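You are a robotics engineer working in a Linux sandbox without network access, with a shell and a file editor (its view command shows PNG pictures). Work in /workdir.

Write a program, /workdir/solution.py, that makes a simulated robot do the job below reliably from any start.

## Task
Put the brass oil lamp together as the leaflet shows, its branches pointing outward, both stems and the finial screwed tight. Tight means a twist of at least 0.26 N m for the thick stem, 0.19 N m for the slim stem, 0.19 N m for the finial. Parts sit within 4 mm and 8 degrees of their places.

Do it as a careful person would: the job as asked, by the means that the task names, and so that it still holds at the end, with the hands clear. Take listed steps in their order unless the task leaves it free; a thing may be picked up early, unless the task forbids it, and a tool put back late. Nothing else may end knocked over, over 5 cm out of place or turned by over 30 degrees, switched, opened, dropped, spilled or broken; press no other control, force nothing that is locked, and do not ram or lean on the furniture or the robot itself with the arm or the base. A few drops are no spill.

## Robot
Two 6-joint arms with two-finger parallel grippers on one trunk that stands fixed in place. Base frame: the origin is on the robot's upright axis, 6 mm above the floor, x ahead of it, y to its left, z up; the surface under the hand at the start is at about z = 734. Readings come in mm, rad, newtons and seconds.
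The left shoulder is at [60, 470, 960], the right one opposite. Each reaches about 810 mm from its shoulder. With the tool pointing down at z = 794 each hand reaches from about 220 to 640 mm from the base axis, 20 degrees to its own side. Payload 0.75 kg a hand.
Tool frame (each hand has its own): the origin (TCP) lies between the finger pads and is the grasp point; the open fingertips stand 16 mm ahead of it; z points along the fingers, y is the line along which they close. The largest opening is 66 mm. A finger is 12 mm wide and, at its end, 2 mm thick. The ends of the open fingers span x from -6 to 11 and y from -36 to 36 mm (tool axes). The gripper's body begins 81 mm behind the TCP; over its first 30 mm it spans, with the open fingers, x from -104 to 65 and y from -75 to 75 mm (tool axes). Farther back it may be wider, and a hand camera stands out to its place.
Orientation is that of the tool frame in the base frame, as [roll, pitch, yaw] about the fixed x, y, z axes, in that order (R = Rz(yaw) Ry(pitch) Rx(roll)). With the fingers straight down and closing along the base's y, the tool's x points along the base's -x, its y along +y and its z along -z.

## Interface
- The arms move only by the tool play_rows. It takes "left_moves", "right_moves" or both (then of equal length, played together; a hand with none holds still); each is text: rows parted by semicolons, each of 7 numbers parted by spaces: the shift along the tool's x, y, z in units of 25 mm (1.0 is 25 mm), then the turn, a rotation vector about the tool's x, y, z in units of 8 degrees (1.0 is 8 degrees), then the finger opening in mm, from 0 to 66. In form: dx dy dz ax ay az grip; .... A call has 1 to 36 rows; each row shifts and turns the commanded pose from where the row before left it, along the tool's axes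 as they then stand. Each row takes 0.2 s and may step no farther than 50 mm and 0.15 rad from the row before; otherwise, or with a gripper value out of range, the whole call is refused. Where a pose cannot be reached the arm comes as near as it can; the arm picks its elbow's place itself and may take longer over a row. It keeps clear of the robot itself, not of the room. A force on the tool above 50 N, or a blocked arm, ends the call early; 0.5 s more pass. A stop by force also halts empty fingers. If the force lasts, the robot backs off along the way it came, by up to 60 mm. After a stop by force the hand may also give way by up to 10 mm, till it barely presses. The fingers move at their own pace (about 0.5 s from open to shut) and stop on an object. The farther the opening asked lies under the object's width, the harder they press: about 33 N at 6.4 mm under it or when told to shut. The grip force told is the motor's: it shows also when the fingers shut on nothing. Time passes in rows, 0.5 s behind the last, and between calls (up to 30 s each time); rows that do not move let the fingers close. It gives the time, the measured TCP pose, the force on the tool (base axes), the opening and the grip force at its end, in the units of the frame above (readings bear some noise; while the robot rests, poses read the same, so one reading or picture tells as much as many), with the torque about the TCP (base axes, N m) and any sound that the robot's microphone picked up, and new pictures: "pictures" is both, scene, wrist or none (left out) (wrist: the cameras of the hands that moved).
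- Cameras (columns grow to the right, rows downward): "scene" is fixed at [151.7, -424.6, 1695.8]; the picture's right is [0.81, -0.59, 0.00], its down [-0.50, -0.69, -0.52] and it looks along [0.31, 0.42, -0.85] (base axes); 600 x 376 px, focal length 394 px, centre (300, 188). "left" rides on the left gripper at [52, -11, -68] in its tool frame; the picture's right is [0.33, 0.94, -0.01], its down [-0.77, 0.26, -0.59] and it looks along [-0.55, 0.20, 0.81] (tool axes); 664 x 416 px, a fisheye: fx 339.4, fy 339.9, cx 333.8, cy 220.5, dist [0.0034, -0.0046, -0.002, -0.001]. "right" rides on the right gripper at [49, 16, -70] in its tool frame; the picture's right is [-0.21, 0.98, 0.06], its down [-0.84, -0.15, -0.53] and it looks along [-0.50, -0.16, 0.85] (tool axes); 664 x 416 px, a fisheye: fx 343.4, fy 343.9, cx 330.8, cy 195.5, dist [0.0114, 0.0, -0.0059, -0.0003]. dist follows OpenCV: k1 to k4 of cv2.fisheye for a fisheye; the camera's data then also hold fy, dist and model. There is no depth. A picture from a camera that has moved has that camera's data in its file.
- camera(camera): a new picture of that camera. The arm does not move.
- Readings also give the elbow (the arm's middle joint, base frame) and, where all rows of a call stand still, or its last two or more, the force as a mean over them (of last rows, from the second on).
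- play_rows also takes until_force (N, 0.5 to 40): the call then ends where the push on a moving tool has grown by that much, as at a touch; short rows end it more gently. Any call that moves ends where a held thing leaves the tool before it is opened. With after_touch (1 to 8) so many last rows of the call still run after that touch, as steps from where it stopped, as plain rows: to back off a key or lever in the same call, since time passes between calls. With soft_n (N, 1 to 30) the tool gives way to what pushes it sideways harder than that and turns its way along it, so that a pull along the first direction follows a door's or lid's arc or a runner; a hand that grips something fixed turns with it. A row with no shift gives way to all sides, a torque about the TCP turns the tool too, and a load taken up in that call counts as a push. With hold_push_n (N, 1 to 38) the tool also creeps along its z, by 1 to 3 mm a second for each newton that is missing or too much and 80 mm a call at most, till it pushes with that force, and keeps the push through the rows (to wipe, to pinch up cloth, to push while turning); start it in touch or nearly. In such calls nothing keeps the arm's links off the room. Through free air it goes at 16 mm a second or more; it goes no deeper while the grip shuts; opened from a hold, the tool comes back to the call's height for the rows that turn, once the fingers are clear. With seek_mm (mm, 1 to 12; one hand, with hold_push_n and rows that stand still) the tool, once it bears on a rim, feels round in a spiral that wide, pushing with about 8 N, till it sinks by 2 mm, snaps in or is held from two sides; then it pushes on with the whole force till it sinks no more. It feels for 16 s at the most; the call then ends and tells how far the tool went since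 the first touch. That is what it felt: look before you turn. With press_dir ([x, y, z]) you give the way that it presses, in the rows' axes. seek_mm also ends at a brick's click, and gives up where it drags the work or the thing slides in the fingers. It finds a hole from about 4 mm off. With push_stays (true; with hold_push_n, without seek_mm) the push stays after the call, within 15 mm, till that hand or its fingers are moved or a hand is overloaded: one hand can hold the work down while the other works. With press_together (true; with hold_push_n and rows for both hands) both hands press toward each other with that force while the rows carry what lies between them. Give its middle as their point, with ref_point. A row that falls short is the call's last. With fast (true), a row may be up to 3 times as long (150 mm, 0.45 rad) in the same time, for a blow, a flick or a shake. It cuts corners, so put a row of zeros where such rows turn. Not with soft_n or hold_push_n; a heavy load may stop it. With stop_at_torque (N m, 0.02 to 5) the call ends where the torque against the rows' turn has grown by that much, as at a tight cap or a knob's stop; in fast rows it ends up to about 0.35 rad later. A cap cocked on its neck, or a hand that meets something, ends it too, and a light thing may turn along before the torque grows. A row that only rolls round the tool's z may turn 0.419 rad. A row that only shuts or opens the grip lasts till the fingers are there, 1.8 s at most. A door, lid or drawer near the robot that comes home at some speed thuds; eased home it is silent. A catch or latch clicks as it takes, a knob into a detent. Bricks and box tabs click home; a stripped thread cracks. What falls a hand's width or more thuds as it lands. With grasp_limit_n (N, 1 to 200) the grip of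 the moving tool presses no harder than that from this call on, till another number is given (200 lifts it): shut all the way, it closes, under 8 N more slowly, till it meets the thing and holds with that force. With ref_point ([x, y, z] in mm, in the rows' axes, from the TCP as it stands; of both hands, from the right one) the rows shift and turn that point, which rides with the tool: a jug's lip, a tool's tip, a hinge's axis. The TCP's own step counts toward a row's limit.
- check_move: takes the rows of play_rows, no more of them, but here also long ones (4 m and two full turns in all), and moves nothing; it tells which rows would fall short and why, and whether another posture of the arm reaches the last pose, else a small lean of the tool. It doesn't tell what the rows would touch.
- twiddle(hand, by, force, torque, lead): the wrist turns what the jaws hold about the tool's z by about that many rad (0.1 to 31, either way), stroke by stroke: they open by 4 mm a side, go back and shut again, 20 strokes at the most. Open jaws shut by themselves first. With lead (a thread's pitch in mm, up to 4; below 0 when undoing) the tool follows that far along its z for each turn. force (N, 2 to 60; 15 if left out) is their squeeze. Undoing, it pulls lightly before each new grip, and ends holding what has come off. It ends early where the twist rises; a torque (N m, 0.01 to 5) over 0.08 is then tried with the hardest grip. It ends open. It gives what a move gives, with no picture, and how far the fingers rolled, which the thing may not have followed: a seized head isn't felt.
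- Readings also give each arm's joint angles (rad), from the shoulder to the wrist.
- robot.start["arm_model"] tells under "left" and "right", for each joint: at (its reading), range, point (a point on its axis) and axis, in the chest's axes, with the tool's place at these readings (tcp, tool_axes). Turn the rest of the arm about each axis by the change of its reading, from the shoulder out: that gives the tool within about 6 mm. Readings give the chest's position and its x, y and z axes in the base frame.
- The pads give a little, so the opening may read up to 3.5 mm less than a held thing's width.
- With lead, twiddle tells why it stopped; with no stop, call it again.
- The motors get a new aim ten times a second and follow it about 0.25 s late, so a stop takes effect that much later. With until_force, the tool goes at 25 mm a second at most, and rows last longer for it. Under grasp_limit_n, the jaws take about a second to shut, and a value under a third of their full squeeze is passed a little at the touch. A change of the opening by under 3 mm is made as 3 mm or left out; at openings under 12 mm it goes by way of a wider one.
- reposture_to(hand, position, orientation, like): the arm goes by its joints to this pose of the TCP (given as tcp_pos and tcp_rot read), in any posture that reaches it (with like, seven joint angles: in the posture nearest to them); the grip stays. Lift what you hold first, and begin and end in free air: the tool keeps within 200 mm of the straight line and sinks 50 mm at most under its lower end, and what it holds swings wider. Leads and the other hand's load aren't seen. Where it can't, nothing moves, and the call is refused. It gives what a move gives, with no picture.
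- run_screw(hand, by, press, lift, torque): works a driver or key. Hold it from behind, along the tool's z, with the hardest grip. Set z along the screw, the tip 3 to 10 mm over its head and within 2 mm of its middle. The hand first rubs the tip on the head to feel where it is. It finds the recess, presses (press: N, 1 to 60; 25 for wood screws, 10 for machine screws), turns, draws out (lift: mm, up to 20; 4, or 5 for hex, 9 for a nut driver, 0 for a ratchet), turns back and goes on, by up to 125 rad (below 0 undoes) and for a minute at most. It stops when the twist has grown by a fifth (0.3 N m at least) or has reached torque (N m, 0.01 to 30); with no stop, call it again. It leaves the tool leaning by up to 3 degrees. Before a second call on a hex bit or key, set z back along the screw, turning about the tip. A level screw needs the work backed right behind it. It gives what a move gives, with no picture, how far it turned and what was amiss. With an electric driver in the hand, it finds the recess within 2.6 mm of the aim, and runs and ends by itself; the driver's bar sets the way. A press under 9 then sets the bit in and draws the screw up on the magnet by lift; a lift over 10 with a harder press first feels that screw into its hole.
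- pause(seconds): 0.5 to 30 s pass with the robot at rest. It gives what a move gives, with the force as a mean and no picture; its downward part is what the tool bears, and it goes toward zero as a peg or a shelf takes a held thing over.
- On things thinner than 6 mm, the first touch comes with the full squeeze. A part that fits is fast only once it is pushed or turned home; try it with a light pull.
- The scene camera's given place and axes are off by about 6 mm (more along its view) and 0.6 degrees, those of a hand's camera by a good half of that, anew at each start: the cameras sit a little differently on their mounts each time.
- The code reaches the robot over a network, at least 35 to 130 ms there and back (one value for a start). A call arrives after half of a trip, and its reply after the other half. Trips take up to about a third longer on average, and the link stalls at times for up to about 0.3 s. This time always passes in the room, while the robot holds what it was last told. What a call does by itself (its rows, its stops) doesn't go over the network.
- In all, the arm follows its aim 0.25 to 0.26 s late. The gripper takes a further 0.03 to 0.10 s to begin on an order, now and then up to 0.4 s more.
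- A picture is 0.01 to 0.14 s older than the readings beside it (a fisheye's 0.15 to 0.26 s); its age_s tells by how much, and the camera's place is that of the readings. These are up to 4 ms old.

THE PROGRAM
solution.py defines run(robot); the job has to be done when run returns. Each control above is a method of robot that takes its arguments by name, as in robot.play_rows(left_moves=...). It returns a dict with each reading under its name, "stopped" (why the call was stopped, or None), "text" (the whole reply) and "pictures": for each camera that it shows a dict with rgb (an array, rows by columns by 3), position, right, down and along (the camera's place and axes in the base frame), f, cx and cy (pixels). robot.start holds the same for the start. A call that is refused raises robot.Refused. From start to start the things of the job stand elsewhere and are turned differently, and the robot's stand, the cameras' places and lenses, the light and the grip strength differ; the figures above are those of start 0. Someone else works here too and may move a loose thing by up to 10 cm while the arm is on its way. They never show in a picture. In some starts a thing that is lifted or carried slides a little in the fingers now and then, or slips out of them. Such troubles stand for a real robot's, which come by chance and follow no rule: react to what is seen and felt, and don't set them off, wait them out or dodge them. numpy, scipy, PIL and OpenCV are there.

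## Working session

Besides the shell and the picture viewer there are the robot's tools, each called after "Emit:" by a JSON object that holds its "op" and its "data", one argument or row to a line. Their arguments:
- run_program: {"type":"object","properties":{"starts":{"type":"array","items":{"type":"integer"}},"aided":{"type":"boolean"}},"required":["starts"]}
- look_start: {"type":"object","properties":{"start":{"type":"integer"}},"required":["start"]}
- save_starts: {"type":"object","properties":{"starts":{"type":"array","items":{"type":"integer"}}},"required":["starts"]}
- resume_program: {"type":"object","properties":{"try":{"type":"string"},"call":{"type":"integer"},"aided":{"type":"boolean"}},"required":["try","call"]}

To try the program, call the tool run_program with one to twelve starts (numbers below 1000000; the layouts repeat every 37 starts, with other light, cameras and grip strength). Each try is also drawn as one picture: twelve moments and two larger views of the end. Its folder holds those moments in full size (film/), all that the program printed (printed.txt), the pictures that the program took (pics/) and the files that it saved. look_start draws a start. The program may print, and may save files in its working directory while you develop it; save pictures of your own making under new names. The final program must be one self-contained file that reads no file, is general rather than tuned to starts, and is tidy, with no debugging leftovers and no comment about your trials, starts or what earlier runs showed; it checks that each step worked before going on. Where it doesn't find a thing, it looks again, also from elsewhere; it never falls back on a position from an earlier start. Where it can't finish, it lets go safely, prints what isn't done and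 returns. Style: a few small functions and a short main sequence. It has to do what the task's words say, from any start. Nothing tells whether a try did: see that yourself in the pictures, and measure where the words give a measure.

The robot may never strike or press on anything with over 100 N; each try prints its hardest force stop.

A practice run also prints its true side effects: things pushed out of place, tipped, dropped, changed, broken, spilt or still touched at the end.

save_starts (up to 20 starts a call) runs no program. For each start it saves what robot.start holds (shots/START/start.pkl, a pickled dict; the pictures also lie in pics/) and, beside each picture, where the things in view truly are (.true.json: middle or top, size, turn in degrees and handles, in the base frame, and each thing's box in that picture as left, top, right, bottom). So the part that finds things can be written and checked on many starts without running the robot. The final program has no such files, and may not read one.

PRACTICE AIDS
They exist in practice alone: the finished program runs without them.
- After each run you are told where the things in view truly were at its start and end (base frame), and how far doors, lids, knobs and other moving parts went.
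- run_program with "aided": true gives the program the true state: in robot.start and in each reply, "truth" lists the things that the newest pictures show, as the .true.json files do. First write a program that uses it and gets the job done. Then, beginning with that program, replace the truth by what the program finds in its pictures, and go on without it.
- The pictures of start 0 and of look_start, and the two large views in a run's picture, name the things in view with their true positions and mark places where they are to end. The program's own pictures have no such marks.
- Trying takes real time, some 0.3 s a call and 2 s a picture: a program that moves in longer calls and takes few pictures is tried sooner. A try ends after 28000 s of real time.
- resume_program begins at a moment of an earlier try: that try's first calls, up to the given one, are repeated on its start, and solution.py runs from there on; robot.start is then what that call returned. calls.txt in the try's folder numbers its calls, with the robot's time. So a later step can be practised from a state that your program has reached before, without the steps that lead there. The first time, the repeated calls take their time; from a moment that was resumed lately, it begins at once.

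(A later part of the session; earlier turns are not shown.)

Emit:
{"op": "run_program", "data": {
  "starts": [58,92,93,94,96,97,98,99,100,101,102,103],
  "aided": true
}}

```text
start 58: the program ran to its end; ended at 325 s after 175 calls; force stops 0; side effects: none; picture: runs/047_start58/film.png
truly, at the start (base frame, mm): lamp foot middle [538.0, -50.0, 766.0], turned -34.0 degrees; drip dish middle [631.0, 365.0, 757.0], turned 134.0 degrees; lamp hub middle [482.0, 264.0, 759.0], turned -170.0 degrees; spouted oil dish middle [663.0, 223.0, 757.0], turned 143.0 degrees; lamp branch middle [309.0, -470.0, 752.0], turned -33.0 degrees; oil cup middle [299.0, -401.0, 763.0], turned 95.0 degrees; lamp branch middle [419.0, -354.0, 754.0], turned -162.0 degrees; oil cup middle [551.0, -328.0, 763.0], turned -25.0 degrees; lamp branch middle [364.0, -359.0, 754.0], turned -147.0 degrees; oil cup middle [486.0, -313.0, 763.0], turned -33.0 degrees; lamp branch middle [518.0, -483.0, 752.0], turned 129.0 degrees; oil cup middle [331.0, -278.0, 763.0], turned -62.0 degrees; thick stem middle [536.0, 368.0, 765.0], turned -28.0 degrees; slim stem middle [415.0, 375.0, 760.0], turned -77.0 degrees; finial middle [501.0, 197.0, 758.0], turned -128.0 degrees; branch board middle [440.0, -353.0, 756.0], turned -93.0 degrees
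truly, at the end (base frame, mm): lamp foot middle [363.0, 60.0, 766.0], turned -48.0 degrees; drip dish middle [631.0, 365.0, 757.0], turned 134.0 degrees; lamp hub middle [481.0, 264.0, 759.0], turned -171.0 degrees; spouted oil dish middle [663.0, 223.0, 757.0], turned 143.0 degrees; lamp branch middle [309.0, -470.0, 752.0], turned -33.0 degrees; oil cup middle [299.0, -401.0, 763.0], turned 95.0 degrees; lamp branch middle [419.0, -354.0, 754.0], turned -162.0 degrees; oil cup middle [551.0, -328.0, 763.0], turned -25.0 degrees; lamp branch middle [364.0, -359.0, 754.0], turned -147.0 degrees; oil cup middle [486.0, -313.0, 763.0], turned -33.0 degrees; lamp branch middle [518.0, -483.0, 752.0], turned 129.0 degrees; oil cup middle [331.0, -278.0, 763.0], turned -62.0 degrees; thick stem middle [536.0, 368.0, 766.0], turned -28.0 degrees; slim stem middle [415.0, 375.0, 761.0], turned -77.0 degrees; finial middle [501.0, 197.0, 758.0], turned -128.0 degrees; branch board middle [440.0, -353.0, 756.0], turned -93.0 degrees
114 stopped in row 21 (left hand): the held thing left the tool; the comma
123 the foot is not where it was
END 175 325.3 351

start 92: the program ran to its end; ended at 226 s after 122 calls; force stops 0; side effects: none; picture: runs/047_start92/film.png
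truly, at the start (base frame, mm): lamp foot middle [438.0, -122.0, 771.0], turned 54.0 degrees; drip dish middle [542.0, 259.0, 761.0], turned 3.0 degrees; lamp hub middle [406.0, 147.0, 764.0], turned 31.0 degrees; spouted oil dish middle [558.0, 45.0, 761.0], turned 7.0 degrees; lamp branch middle [342.0, -469.0, 758.0], turned -67.0 degrees; oil cup middle [317.0, -388.0, 768.0], turned -30.0 degrees; lamp branch middle [316.0, -435.0, 770.0], turned 176.0 degrees; oil cup middle [396.0, -405.0, 768.0], turned -120.0 degrees; lamp branch middle [416.0, -603.0, 758.0], turned 89.0 degrees; oil cup middle [451.0, -437.0, 768.0], turned -163.0 degrees; lamp branch middle [581.0, -540.0, 754.0], turned -104.0 degrees; oil cup middle [504.0, -468.0, 768.0], turned 54.0 degrees; thick stem middle [627.0, 138.0, 770.0], turned 42.0 degrees; slim stem middle [420.0, 288.0, 765.0], turned -3.0 degrees; finial middle [356.0, 58.0, 763.0], turned 19.0 degrees; branch board middle [423.0, -468.0, 760.0], turned -92.0 degrees
truly, at the end (base frame, mm): lamp foot middle [351.0, -94.0, 771.0], turned 59.0 degrees; drip dish middle [542.0, 259.0, 761.0], turned 3.0 degrees; lamp hub middle [406.0, 147.0, 764.0], turned 31.0 degrees; spouted oil dish middle [558.0, 45.0, 761.0], turned 7.0 degrees; lamp branch middle [342.0, -469.0, 758.0], turned -67.0 degrees; oil cup middle [317.0, -388.0, 768.0], turned -30.0 degrees; lamp branch middle [316.0, -435.0, 770.0], turned 176.0 degrees; oil cup middle [396.0, -405.0, 768.0], turned -120.0 degrees; lamp branch middle [416.0, -603.0, 758.0], turned 89.0 degrees; oil cup middle [451.0, -437.0, 768.0], turned -163.0 degrees; lamp branch middle [581.0, -540.0, 754.0], turned -104.0 degrees; oil cup middle [504.0, -468.0, 768.0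], turned 54.0 degrees; thick stem middle [627.0, 138.0, 770.0], turned 42.0 degrees; slim stem middle [420.0, 288.0, 765.0], turned -3.0 degrees; finial middle [356.0, 58.0, 763.0], turned 19.0 degrees; stem board middle [488.0, 154.0, 751.0], turned -102.0 degrees
END 122 226.2 243

start 93: the simulator could not run this start; take another

start 94: the program ran to its end; ended at 392 s after 212 calls; force stops 0; side effects: none; picture: runs/047_start94/film.png
truly, at the start (base frame, mm): lamp foot middle [629.0, -132.0, 767.0], turned -145.0 degrees; drip dish middle [686.0, 347.0, 754.0], turned 87.0 degrees; lamp hub middle [474.0, 301.0, 760.0], turned 150.0 degrees; spouted oil dish middle [623.0, 195.0, 758.0], turned 152.0 degrees; lamp branch middle [488.0, -429.0, 766.0], turned 137.0 degrees; oil cup middle [397.0, -387.0, 764.0], turned 61.0 degrees; lamp branch middle [399.0, -466.0, 758.0], turned -120.0 degrees; oil cup middle [462.0, -333.0, 764.0], turned -55.0 degrees; lamp branch middle [498.0, -518.0, 766.0], turned 169.0 degrees; oil cup middle [568.0, -407.0, 764.0], turned -79.0 degrees; lamp branch middle [565.0, -345.0, 755.0], turned 16.0 degrees; oil cup middle [665.0, -556.0, 753.0], turned 3.0 degrees; thick stem middle [510.0, 204.0, 766.0], turned 91.0 degrees; slim stem middle [364.0, 356.0, 761.0], turned -33.0 degrees; finial middle [489.0, 139.0, 759.0], turned 66.0 degrees; branch board middle [529.0, -392.0, 757.0], turned -87.0 degrees
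truly, at the end (base frame, mm): lamp foot middle [418.0, -119.0, 767.0], turned -165.0 degrees; drip dish middle [686.0, 347.0, 754.0], turned 87.0 degrees; lamp hub middle [474.0, 301.0, 760.0], turned 150.0 degrees; spouted oil dish middle [623.0, 195.0, 758.0], turned 152.0 degrees; lamp branch middle [488.0, -429.0, 766.0], turned 137.0 degrees; oil cup middle [397.0, -387.0, 764.0], turned 61.0 degrees; lamp branch middle [399.0, -466.0, 758.0], turned -120.0 degrees; oil cup middle [462.0, -333.0, 764.0], turned -55.0 degrees; lamp branch middle [498.0, -518.0, 766.0], turned 169.0 degrees; oil cup middle [568.0, -407.0, 764.0], turned -79.0 degrees; lamp branch middle [565.0, -345.0, 755.0], turned 16.0 degrees; oil cup middle [665.0, -556.0, 753.0], turned 3.0 degrees; thick stem middle [510.0, 204.0, 766.0], turned 91.0 degrees; slim stem middle [364.0, 356.0, 761.0], turned -33.0 degrees; finial middle [489.0, 139.0, 759.0], turned 66.0 degrees; branch board middle [529.0, -392.0, 757.0], turned -87.0 degrees
160 the foot is not where it was
END 212 391.5 412

start 96: the program ran to its end; ended at 207 s after 121 calls; force stops 0; side effects: none; picture: runs/047_start96/film.png
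truly, at the start (base frame, mm): lamp foot middle [573.0, -86.0, 773.0], turned 102.0 degrees; drip dish middle [676.0, 349.0, 759.0], turned 161.0 degrees; lamp hub middle [361.0, 340.0, 767.0], turned 175.0 degrees; spouted oil dish middle [579.0, 144.0, 764.0], turned 76.0 degrees; lamp branch middle [539.0, -464.0, 762.0], turned -97.0 degrees; oil cup middle [623.0, -524.0, 760.0], turned -127.0 degrees; lamp branch middle [463.0, -441.0, 762.0], turned -137.0 degrees; oil cup middle [483.0, -353.0, 770.0], turned 159.0 degrees; lamp branch middle [482.0, -527.0, 765.0], turned -22.0 degrees; oil cup middle [371.0, -331.0, 770.0], turned -143.0 degrees; lamp branch middle [339.0, -510.0, 765.0], turned -85.0 degrees; oil cup middle [617.0, -381.0, 770.0], turned -97.0 degrees; thick stem middle [374.0, 160.0, 772.0], turned -179.0 degrees; slim stem middle [531.0, 393.0, 757.0], turned -133.0 degrees; finial middle [428.0, 112.0, 766.0], turned 9.0 degrees; branch board middle [477.0, -396.0, 763.0], turned -95.0 degrees
truly, at the end (base frame, mm): lamp foot middle [392.0, -95.0, 773.0], turned 102.0 degrees; drip dish middle [676.0, 349.0, 759.0], turned 161.0 degrees; lamp hub middle [361.0, 340.0, 767.0], turned 175.0 degrees; spouted oil dish middle [579.0, 144.0, 764.0], turned 76.0 degrees; lamp branch middle [539.0, -464.0, 762.0], turned -97.0 degrees; oil cup middle [623.0, -524.0, 760.0], turned -127.0 degrees; lamp branch middle [463.0, -441.0, 762.0], turned -137.0 degrees; oil cup middle [483.0, -353.0, 770.0], turned 159.0 degrees; lamp branch middle [482.0, -527.0, 765.0], turned -22.0 degrees; oil cup middle [371.0, -331.0, 770.0], turned -143.0 degrees; lamp branch middle [339.0, -510.0, 765.0], turned -85.0 degrees; oil cup middle [617.0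, -381.0, 770.0], turned -97.0 degrees; thick stem middle [374.0, 160.0, 772.0], turned -179.0 degrees; slim stem middle [531.0, 393.0, 757.0], turned -133.0 degrees; finial middle [428.0, 112.0, 766.0], turned 9.0 degrees; branch board middle [477.0, -396.0, 763.0], turned -95.0 degrees
END 121 206.5 229

start 97: the program ran to its end; ended at 216 s after 121 calls; force stops 0; side effects: none; picture: runs/047_start97/film.png
truly, at the start (base frame, mm): lamp foot middle [413.0, -139.0, 767.0], turned 51.0 degrees; drip dish middle [484.0, 282.0, 758.0], turned -167.0 degrees; lamp hub middle [348.0, 159.0, 760.0], turned -46.0 degrees; spouted oil dish middle [630.0, 241.0, 758.0], turned -141.0 degrees; lamp branch middle [423.0, -585.0, 743.0], turned 17.0 degrees; oil cup middle [325.0, -386.0, 764.0], turned 73.0 degrees; lamp branch middle [537.0, -412.0, 755.0], turned -41.0 degrees; oil cup middle [414.0, -402.0, 764.0], turned -86.0 degrees; lamp branch middle [320.0, -475.0, 759.0], turned -123.0 degrees; oil cup middle [489.0, -363.0, 764.0], turned -30.0 degrees; lamp branch middle [563.0, -559.0, 762.0], turned 46.0 degrees; oil cup middle [580.0, -365.0, 764.0], turned 54.0 degrees; thick stem middle [516.0, 142.0, 766.0], turned -42.0 degrees; slim stem middle [368.0, 253.0, 761.0], turned -120.0 degrees; finial middle [530.0, 82.0, 759.0], turned -83.0 degrees; stem board middle [494.0, 195.0, 747.0], turned -95.0 degrees
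truly, at the end (base frame, mm): lamp foot middle [376.0, -82.0, 767.0], turned 51.0 degrees; drip dish middle [484.0, 282.0, 758.0], turned -167.0 degrees; lamp hub middle [348.0, 159.0, 760.0], turned -46.0 degrees; spouted oil dish middle [630.0, 241.0, 758.0], turned -141.0 degrees; lamp branch middle [423.0, -585.0, 743.0], turned 17.0 degrees; oil cup middle [325.0, -386.0, 764.0], turned 73.0 degrees; lamp branch middle [537.0, -412.0, 755.0], turned -41.0 degrees; oil cup middle [414.0, -402.0, 764.0], turned -86.0 degrees; lamp branch middle [320.0, -475.0, 759.0], turned -123.0 degrees; oil cup middle [489.0, -363.0, 764.0], turned -30.0 degrees; lamp branch middle [563.0, -559.0, 762.0], turned 46.0 degrees; oil cup middle [580.0, -365.0, 764.0], turned 54.0 degrees; thick stem middle [516.0, 142.0, 766.0], turned -42.0 degrees; slim stem middle [368.0, 253.0, 761.0], turned -120.0 degrees; finial middle [530.0, 82.0, 759.0], turned -83.0 degrees; branch board middle [456.0, -420.0, 757.0], turned -95.0 degrees
END 121 216.3 235

start 98: the program ran to its end; ended at 218 s after 124 calls; force stops 0; side effects: none; picture: runs/047_start98/film.png
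truly, at the start (base frame, mm): lamp foot middle [549.0, -119.0, 763.0], turned -14.0 degrees; drip dish middle [565.0, 272.0, 753.0], turned 56.0 degrees; lamp hub middle [454.0, 260.0, 756.0], turned -13.0 degrees; spouted oil dish middle [594.0, 163.0, 753.0], turned -66.0 degrees; lamp branch middle [332.0, -410.0, 751.0], turned 171.0 degrees; oil cup middle [453.0, -588.0, 748.0], turned -19.0 degrees; lamp branch middle [407.0, -440.0, 761.0], turned 35.0 degrees; oil cup middle [515.0, -361.0, 759.0], turned 53.0 degrees; lamp branch middle [357.0, -509.0, 749.0], turned -113.0 degrees; oil cup middle [498.0, -487.0, 759.0], turned 69.0 degrees; lamp branch middle [584.0, -527.0, 745.0], turned -120.0 degrees; oil cup middle [587.0, -381.0, 759.0], turned -88.0 degrees; thick stem middle [657.0, 270.0, 750.0], turned -59.0 degrees; slim stem middle [345.0, 247.0, 757.0], turned 19.0 degrees; finial middle [316.0, 86.0, 743.0], turned -15.0 degrees; branch board middle [439.0, -411.0, 752.0], turned -101.0 degrees
truly, at the end (base frame, mm): lamp foot middle [358.0, -66.0, 763.0], turned -18.0 degrees; drip dish middle [565.0, 272.0, 753.0], turned 56.0 degrees; lamp hub middle [454.0, 260.0, 756.0], turned -13.0 degrees; spouted oil dish middle [594.0, 163.0, 753.0], turned -66.0 degrees; lamp branch middle [332.0, -410.0, 751.0], turned 171.0 degrees; oil cup middle [453.0, -588.0, 748.0], turned -19.0 degrees; lamp branch middle [407.0, -440.0, 761.0], turned 35.0 degrees; oil cup middle [515.0, -361.0, 759.0], turned 53.0 degrees; lamp branch middle [357.0, -509.0, 749.0], turned -113.0 degrees; oil cup middle [498.0, -487.0, 759.0], turned 69.0 degrees; lamp branch middle [584.0, -527.0, 745.0], turned -120.0 degrees; oil cup middle [587.0, -381.0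, 759.0], turned -88.0 degrees; thick stem middle [657.0, 270.0, 750.0], turned -59.0 degrees; slim stem middle [345.0, 247.0, 757.0], turned 19.0 degrees; finial middle [316.0, 86.0, 743.0], turned -15.0 degrees; branch board middle [439.0, -411.0, 752.0], turned -101.0 degrees
END 124 218.4 249

start 99: the program ran to its end; ended at 215 s after 122 calls; force stops 0; side effects: none; picture: runs/047_start99/film.png
truly, at the start (base frame, mm): lamp foot middle [528.0, -119.0, 773.0], turned 33.0 degrees; drip dish middle [612.0, 263.0, 762.0], turned -78.0 degrees; lamp hub middle [377.0, 314.0, 765.0], turned 104.0 degrees; spouted oil dish middle [593.0, 123.0, 762.0], turned 82.0 degrees; lamp branch middle [365.0, -556.0, 767.0], turned 24.0 degrees; oil cup middle [264.0, -561.0, 756.0], turned -50.0 degrees; lamp branch middle [573.0, -517.0, 756.0], turned 150.0 degrees; oil cup middle [270.0, -426.0, 769.0], turned 60.0 degrees; lamp branch middle [340.0, -336.0, 759.0], turned -179.0 degrees; oil cup middle [446.0, -441.0, 769.0], turned -61.0 degrees; lamp branch middle [541.0, -558.0, 767.0], turned -167.0 degrees; oil cup middle [345.0, -400.0, 769.0], turned 57.0 degrees; thick stem middle [448.0, 266.0, 772.0], turned -93.0 degrees; slim stem middle [473.0, 198.0, 766.0], turned 86.0 degrees; finial middle [448.0, 90.0, 764.0], turned -92.0 degrees; branch board middle [420.0, -420.0, 761.0], turned -98.0 degrees
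truly, at the end (base frame, mm): lamp foot middle [348.0, -62.0, 773.0], turned 24.0 degrees; drip dish middle [612.0, 263.0, 762.0], turned -78.0 degrees; lamp hub middle [377.0, 314.0, 765.0], turned 104.0 degrees; spouted oil dish middle [593.0, 123.0, 762.0], turned 82.0 degrees; lamp branch middle [365.0, -556.0, 767.0], turned 24.0 degrees; oil cup middle [264.0, -561.0, 756.0], turned -50.0 degrees; lamp branch middle [573.0, -517.0, 756.0], turned 150.0 degrees; oil cup middle [270.0, -426.0, 769.0], turned 60.0 degrees; lamp branch middle [340.0, -336.0, 759.0], turned -179.0 degrees; oil cup middle [446.0, -441.0, 769.0], turned -61.0 degrees; lamp branch middle [541.0, -558.0, 767.0], turned -167.0 degrees; oil cup middle [345.0, -400.0, 769.0], turned 57.0 degrees; thick stem middle [448.0, 266.0, 772.0], turned -93.0 degrees; slim stem middle [473.0, 198.0, 766.0], turned 86.0 degrees; finial middle [448.0, 90.0, 764.0], turned -92.0 degrees; stem board middle [520.0, 191.0, 751.0], turned -93.0 degrees
END 122 214.6 248

start 100: the program ran to its end; ended at 213 s after 121 calls; force stops 0; side effects: none; picture: runs/047_start100/film.png
truly, at the start (base frame, mm): lamp foot middle [457.0, 58.0, 762.0], turned 65.0 degrees; drip dish middle [629.0, 382.0, 753.0], turned 166.0 degrees; lamp hub middle [500.0, 352.0, 755.0], turned 96.0 degrees; spouted oil dish middle [602.0, 238.0, 753.0], turned -139.0 degrees; lamp branch middle [345.0, -343.0, 749.0], turned -37.0 degrees; oil cup middle [363.0, -443.0, 749.0], turned -146.0 degrees; lamp branch middle [448.0, -272.0, 750.0], turned 89.0 degrees; oil cup middle [573.0, -308.0, 759.0], turned 175.0 degrees; lamp branch middle [397.0, -265.0, 750.0], turned 152.0 degrees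; oil cup middle [548.0, -375.0, 759.0], turned 127.0 degrees; lamp branch middle [620.0, -397.0, 757.0], turned 122.0 degrees; oil cup middle [547.0, -244.0, 759.0], turned -167.0 degrees; thick stem middle [462.0, 435.0, 761.0], turned 46.0 degrees; slim stem middle [374.0, 417.0, 748.0], turned -138.0 degrees; finial middle [405.0, 245.0, 757.0], turned 133.0 degrees; branch board middle [481.0, -296.0, 752.0], turned -93.0 degrees
truly, at the end (base frame, mm): lamp foot middle [381.0, 88.0, 762.0], turned 80.0 degrees; drip dish middle [629.0, 382.0, 753.0], turned 166.0 degrees; spouted oil dish middle [602.0, 238.0, 753.0], turned -139.0 degrees; lamp branch middle [345.0, -343.0, 749.0], turned -37.0 degrees; oil cup middle [363.0, -443.0, 749.0], turned -146.0 degrees; lamp branch middle [448.0, -272.0, 750.0], turned 89.0 degrees; oil cup middle [573.0, -308.0, 759.0], turned 175.0 degrees; lamp branch middle [397.0, -265.0, 750.0], turned 152.0 degrees; oil cup middle [548.0, -375.0, 759.0], turned 127.0 degrees; lamp branch middle [620.0, -397.0, 757.0], turned 122.0 degrees; oil cup middle [547.0, -244.0, 759.0], turned -167.0 degrees; thick stem middle [462.0, 435.0, 761.0], turned 46.0 degrees; slim stem middle [374.0, 417.0, 748.0], turned -138.0 degrees; finial middle [405.0, 245.0, 757.0], turned 133.0 degrees; stem board middle [526.0, 327.0, 743.0], turned -100.0 degrees; branch board middle [481.0, -296.0, 752.0], turned -93.0 degrees
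END 121 212.7 235

start 101: the program ran to its end; ended at 230 s after 123 calls; force stops 0; side effects: none; picture: runs/047_start101/film.png
truly, at the start (base frame, mm): lamp foot middle [476.0, -63.0, 778.0], turned -37.0 degrees; drip dish middle [438.0, 416.0, 768.0], turned 59.0 degrees; lamp hub middle [410.0, 273.0, 771.0], turned -138.0 degrees; spouted oil dish middle [513.0, 273.0, 768.0], turned -108.0 degrees; lamp branch middle [510.0, -341.0, 777.0], turned 65.0 degrees; oil cup middle [346.0, -275.0, 774.0], turned -78.0 degrees; lamp branch middle [282.0, -322.0, 765.0], turned 96.0 degrees; oil cup middle [494.0, -473.0, 762.0], turned -65.0 degrees; lamp branch middle [466.0, -385.0, 788.0], turned 91.0 degrees; oil cup middle [460.0, -250.0, 774.0], turned 53.0 degrees; lamp branch middle [530.0, -231.0, 765.0], turned -11.0 degrees; oil cup middle [403.0, -475.0, 762.0], turned -55.0 degrees; thick stem middle [311.0, 404.0, 777.0], turned 55.0 degrees; slim stem middle [291.0, 207.0, 772.0], turned -8.0 degrees; finial middle [349.0, 217.0, 770.0], turned 1.0 degrees; branch board middle [428.0, -319.0, 767.0], turned -89.0 degrees
truly, at the end (base frame, mm): lamp foot middle [320.0, 49.0, 778.0], turned -57.0 degrees; drip dish middle [438.0, 416.0, 768.0], turned 59.0 degrees; lamp hub middle [410.0, 273.0, 771.0], turned -138.0 degrees; spouted oil dish middle [513.0, 273.0, 768.0], turned -108.0 degrees; lamp branch middle [510.0, -341.0, 777.0], turned 65.0 degrees; oil cup middle [346.0, -275.0, 774.0], turned -78.0 degrees; lamp branch middle [282.0, -322.0, 765.0], turned 96.0 degrees; oil cup middle [494.0, -473.0, 762.0], turned -65.0 degrees; lamp branch middle [466.0, -385.0, 788.0], turned 91.0 degrees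; oil cup middle [460.0, -250.0, 774.0], turned 53.0 degrees; lamp branch middle [530.0, -231.0, 765.0], turned -11.0 degrees; oil cup middle [403.0, -475.0, 762.0], turned -55.0 degrees; thick stem middle [311.0, 404.0, 777.0], turned 55.0 degrees; slim stem middle [291.0, 207.0, 772.0], turned -8.0 degrees; finial middle [349.0, 217.0, 770.0], turned 1.0 degrees; stem board middle [415.0, 298.0, 757.0], turned -88.0 degrees
END 123 230.2 268

start 102: the program ran to its end; ended at 208 s after 121 calls; force stops 0; side effects: none; picture: runs/047_start102/film.png
truly, at the start (base frame, mm): lamp foot middle [579.0, -123.0, 777.0], turned 106.0 degrees; drip dish middle [688.0, 316.0, 766.0], turned -74.0 degrees; lamp hub middle [517.0, 341.0, 769.0], turned -44.0 degrees; spouted oil dish middle [628.0, 117.0, 766.0], turned -59.0 degrees; lamp branch middle [488.0, -281.0, 763.0], turned -75.0 degrees; oil cup middle [494.0, -544.0, 761.0], turned -3.0 degrees; lamp branch middle [618.0, -523.0, 767.0], turned -100.0 degrees; oil cup middle [409.0, -490.0, 773.0], turned -132.0 degrees; lamp branch middle [567.0, -403.0, 763.0], turned -93.0 degrees; oil cup middle [641.0, -361.0, 773.0], turned 80.0 degrees; lamp branch middle [468.0, -429.0, 775.0], turned 11.0 degrees; oil cup middle [353.0, -269.0, 773.0], turned -129.0 degrees; thick stem middle [388.0, 292.0, 776.0], turned 9.0 degrees; slim stem middle [461.0, 221.0, 770.0], turned -166.0 degrees; finial middle [365.0, 143.0, 768.0], turned 1.0 degrees; stem board middle [515.0, 213.0, 755.0], turned -99.0 degrees
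truly, at the end (base frame, mm): lamp foot middle [392.0, -87.0, 777.0], turned 94.0 degrees; drip dish middle [688.0, 316.0, 766.0], turned -74.0 degrees; lamp hub middle [517.0, 341.0, 769.0], turned -44.0 degrees; spouted oil dish middle [628.0, 117.0, 766.0], turned -59.0 degrees; lamp branch middle [488.0, -281.0, 763.0], turned -75.0 degrees; oil cup middle [494.0, -544.0, 761.0], turned -3.0 degrees; lamp branch middle [618.0, -523.0, 767.0], turned -100.0 degrees; oil cup middle [409.0, -490.0, 773.0], turned -132.0 degrees; lamp branch middle [567.0, -403.0, 763.0], turned -93.0 degrees; oil cup middle [641.0, -361.0, 773.0], turned 80.0 degrees; lamp branch middle [468.0, -429.0, 775.0], turned 11.0 degrees; oil cup middle [353.0, -269.0, 773.0], turned -129.0 degrees; thick stem middle [388.0, 292.0, 776.0], turned 9.0 degrees; slim stem middle [461.0, 221.0, 770.0], turned -166.0 degrees; finial middle [365.0, 143.0, 768.0], turned 1.0 degrees; branch board middle [495.0, -369.0, 765.0], turned -94.0 degrees
END 121 208.0 228

start 103: the program ran to its end; ended at 516 s after 269 calls; force stops 0; side effects: none; picture: runs/047_start103/film.png
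truly, at the start (base frame, mm): lamp foot middle [519.0, 39.0, 775.0], turned 119.0 degrees; drip dish middle [555.0, 417.0, 765.0], turned 88.0 degrees; lamp hub middle [440.0, 250.0, 768.0], turned -3.0 degrees; spouted oil dish middle [546.0, 233.0, 765.0], turned -15.0 degrees; lamp branch middle [254.0, -381.0, 773.0], turned -80.0 degrees; oil cup middle [420.0, -307.0, 771.0], turned -1.0 degrees; lamp branch middle [294.0, -286.0, 762.0], turned -172.0 degrees; oil cup middle [362.0, -243.0, 771.0], turned 13.0 degrees; lamp branch middle [449.0, -401.0, 766.0], turned -78.0 degrees; oil cup middle [526.0, -348.0, 771.0], turned -33.0 degrees; lamp branch middle [371.0, -354.0, 777.0], turned -105.0 degrees; oil cup middle [521.0, -452.0, 771.0], turned -10.0 degrees; thick stem middle [435.0, 331.0, 774.0], turned 111.0 degrees; slim stem middle [323.0, 326.0, 769.0], turned 179.0 degrees; finial middle [344.0, 84.0, 755.0], turned 121.0 degrees; stem board middle [464.0, 279.0, 755.0], turned -85.0 degrees
truly, at the end (base frame, mm): lamp foot middle [330.0, 47.0, 775.0], turned 113.0 degrees; drip dish middle [555.0, 417.0, 765.0], turned 88.0 degrees; lamp hub middle [440.0, 250.0, 768.0], turned -3.0 degrees; spouted oil dish middle [546.0, 233.0, 765.0], turned -15.0 degrees; lamp branch middle [254.0, -381.0, 773.0], turned -80.0 degrees; oil cup middle [420.0, -307.0, 771.0], turned -1.0 degrees; lamp branch middle [294.0, -286.0, 762.0], turned -172.0 degrees; oil cup middle [362.0, -243.0, 771.0], turned 13.0 degrees; lamp branch middle [449.0, -401.0, 766.0], turned -78.0 degrees; oil cup middle [526.0, -348.0, 771.0], turned -33.0 degrees; lamp branch middle [371.0, -354.0, 777.0], turned -105.0 degrees; oil cup middle [521.0, -452.0, 771.0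], turned -10.0 degrees; thick stem middle [435.0, 331.0, 774.0], turned 111.0 degrees; slim stem middle [323.0, 326.0, 769.0], turned 179.0 degrees; finial middle [271.0, 111.0, 755.0], turned 153.0 degrees; stem board middle [464.0, 279.0, 755.0], turned -85.0 degrees
208 stopped in row 25 (left hand): the held thing left the tool; the comma
217 the foot is not where it was
END 269 515.6 556
```

```bash
cd /workdir && ls && wc -l src/*.py && ls dev && ls runs/047_start58 | head -80
```

```text
backup
dev
pics
runs
shots
solution.py
src
start0
tmp
   108 src/a_math.py
   242 src/b_arm.py
   195 src/c_shapes.py
   142 src/d_view.py
    86 src/e_calibrate.py
   156 src/f_find.py
   129 src/g_world.py
   155 src/h_motion.py
   268 src/i_plan.py
   173 src/j_watch.py
   147 src/k_hands.py
   327 src/l_lamp.py
  2128 total
base0.py
base1.py
base2.py
base3.py
brief.sh
build.py
cal0.py
cal1.py
cal2.py
cal3.py
cal_s0.py
ckpt.py
det.py
det.sh
ed.py
exp.py
fake.py
fake.sh
geo.py
harness.py
kin.py
lib.py
mk.sh
mont.py
pick_survey.py
plan.py
plot.py
rect.py
sf.py
t.py
t1.py
top.py
tr.sh
truth.py
tune.py
views0.py
vw.py
c_114.pkl
c_123.pkl
c_168.pkl
c_175.pkl
c_90.pkl
calls.txt
film
film.png
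log.txt
pics
printed.txt
solution.py
t_114.pkl
t_123.pkl
v_100.pkl
v_117.pkl
v_120.pkl
v_123.pkl
v_127.pkl
v_130.pkl
v_133.pkl
v_136.pkl
v_139.pkl
v_142.pkl
v_145.pkl
v_148.pkl
v_152.pkl
v_172.pkl
v_175.pkl
v_93.pkl
v_96.pkl
v_s1.pkl
v_s10.pkl
v_s11.pkl
v_s12.pkl
v_s13.pkl
v_s14.pkl
v_s15.pkl
v_s16.pkl
v_s17.pkl
v_s18.pkl
v_s19.pkl
v_s2.pkl
v_s20.pkl
v_s21.pkl
v_s22.pkl
v_s23.pkl
v_s24.pkl
v_s25.pkl
v_s26.pkl
v_s27.pkl
v_s28.pkl
v_s3.pkl
v_s4.pkl
v_s5.pkl
v_s6.pkl
v_s7.pkl
v_s8.pkl
v_s9.pkl
```

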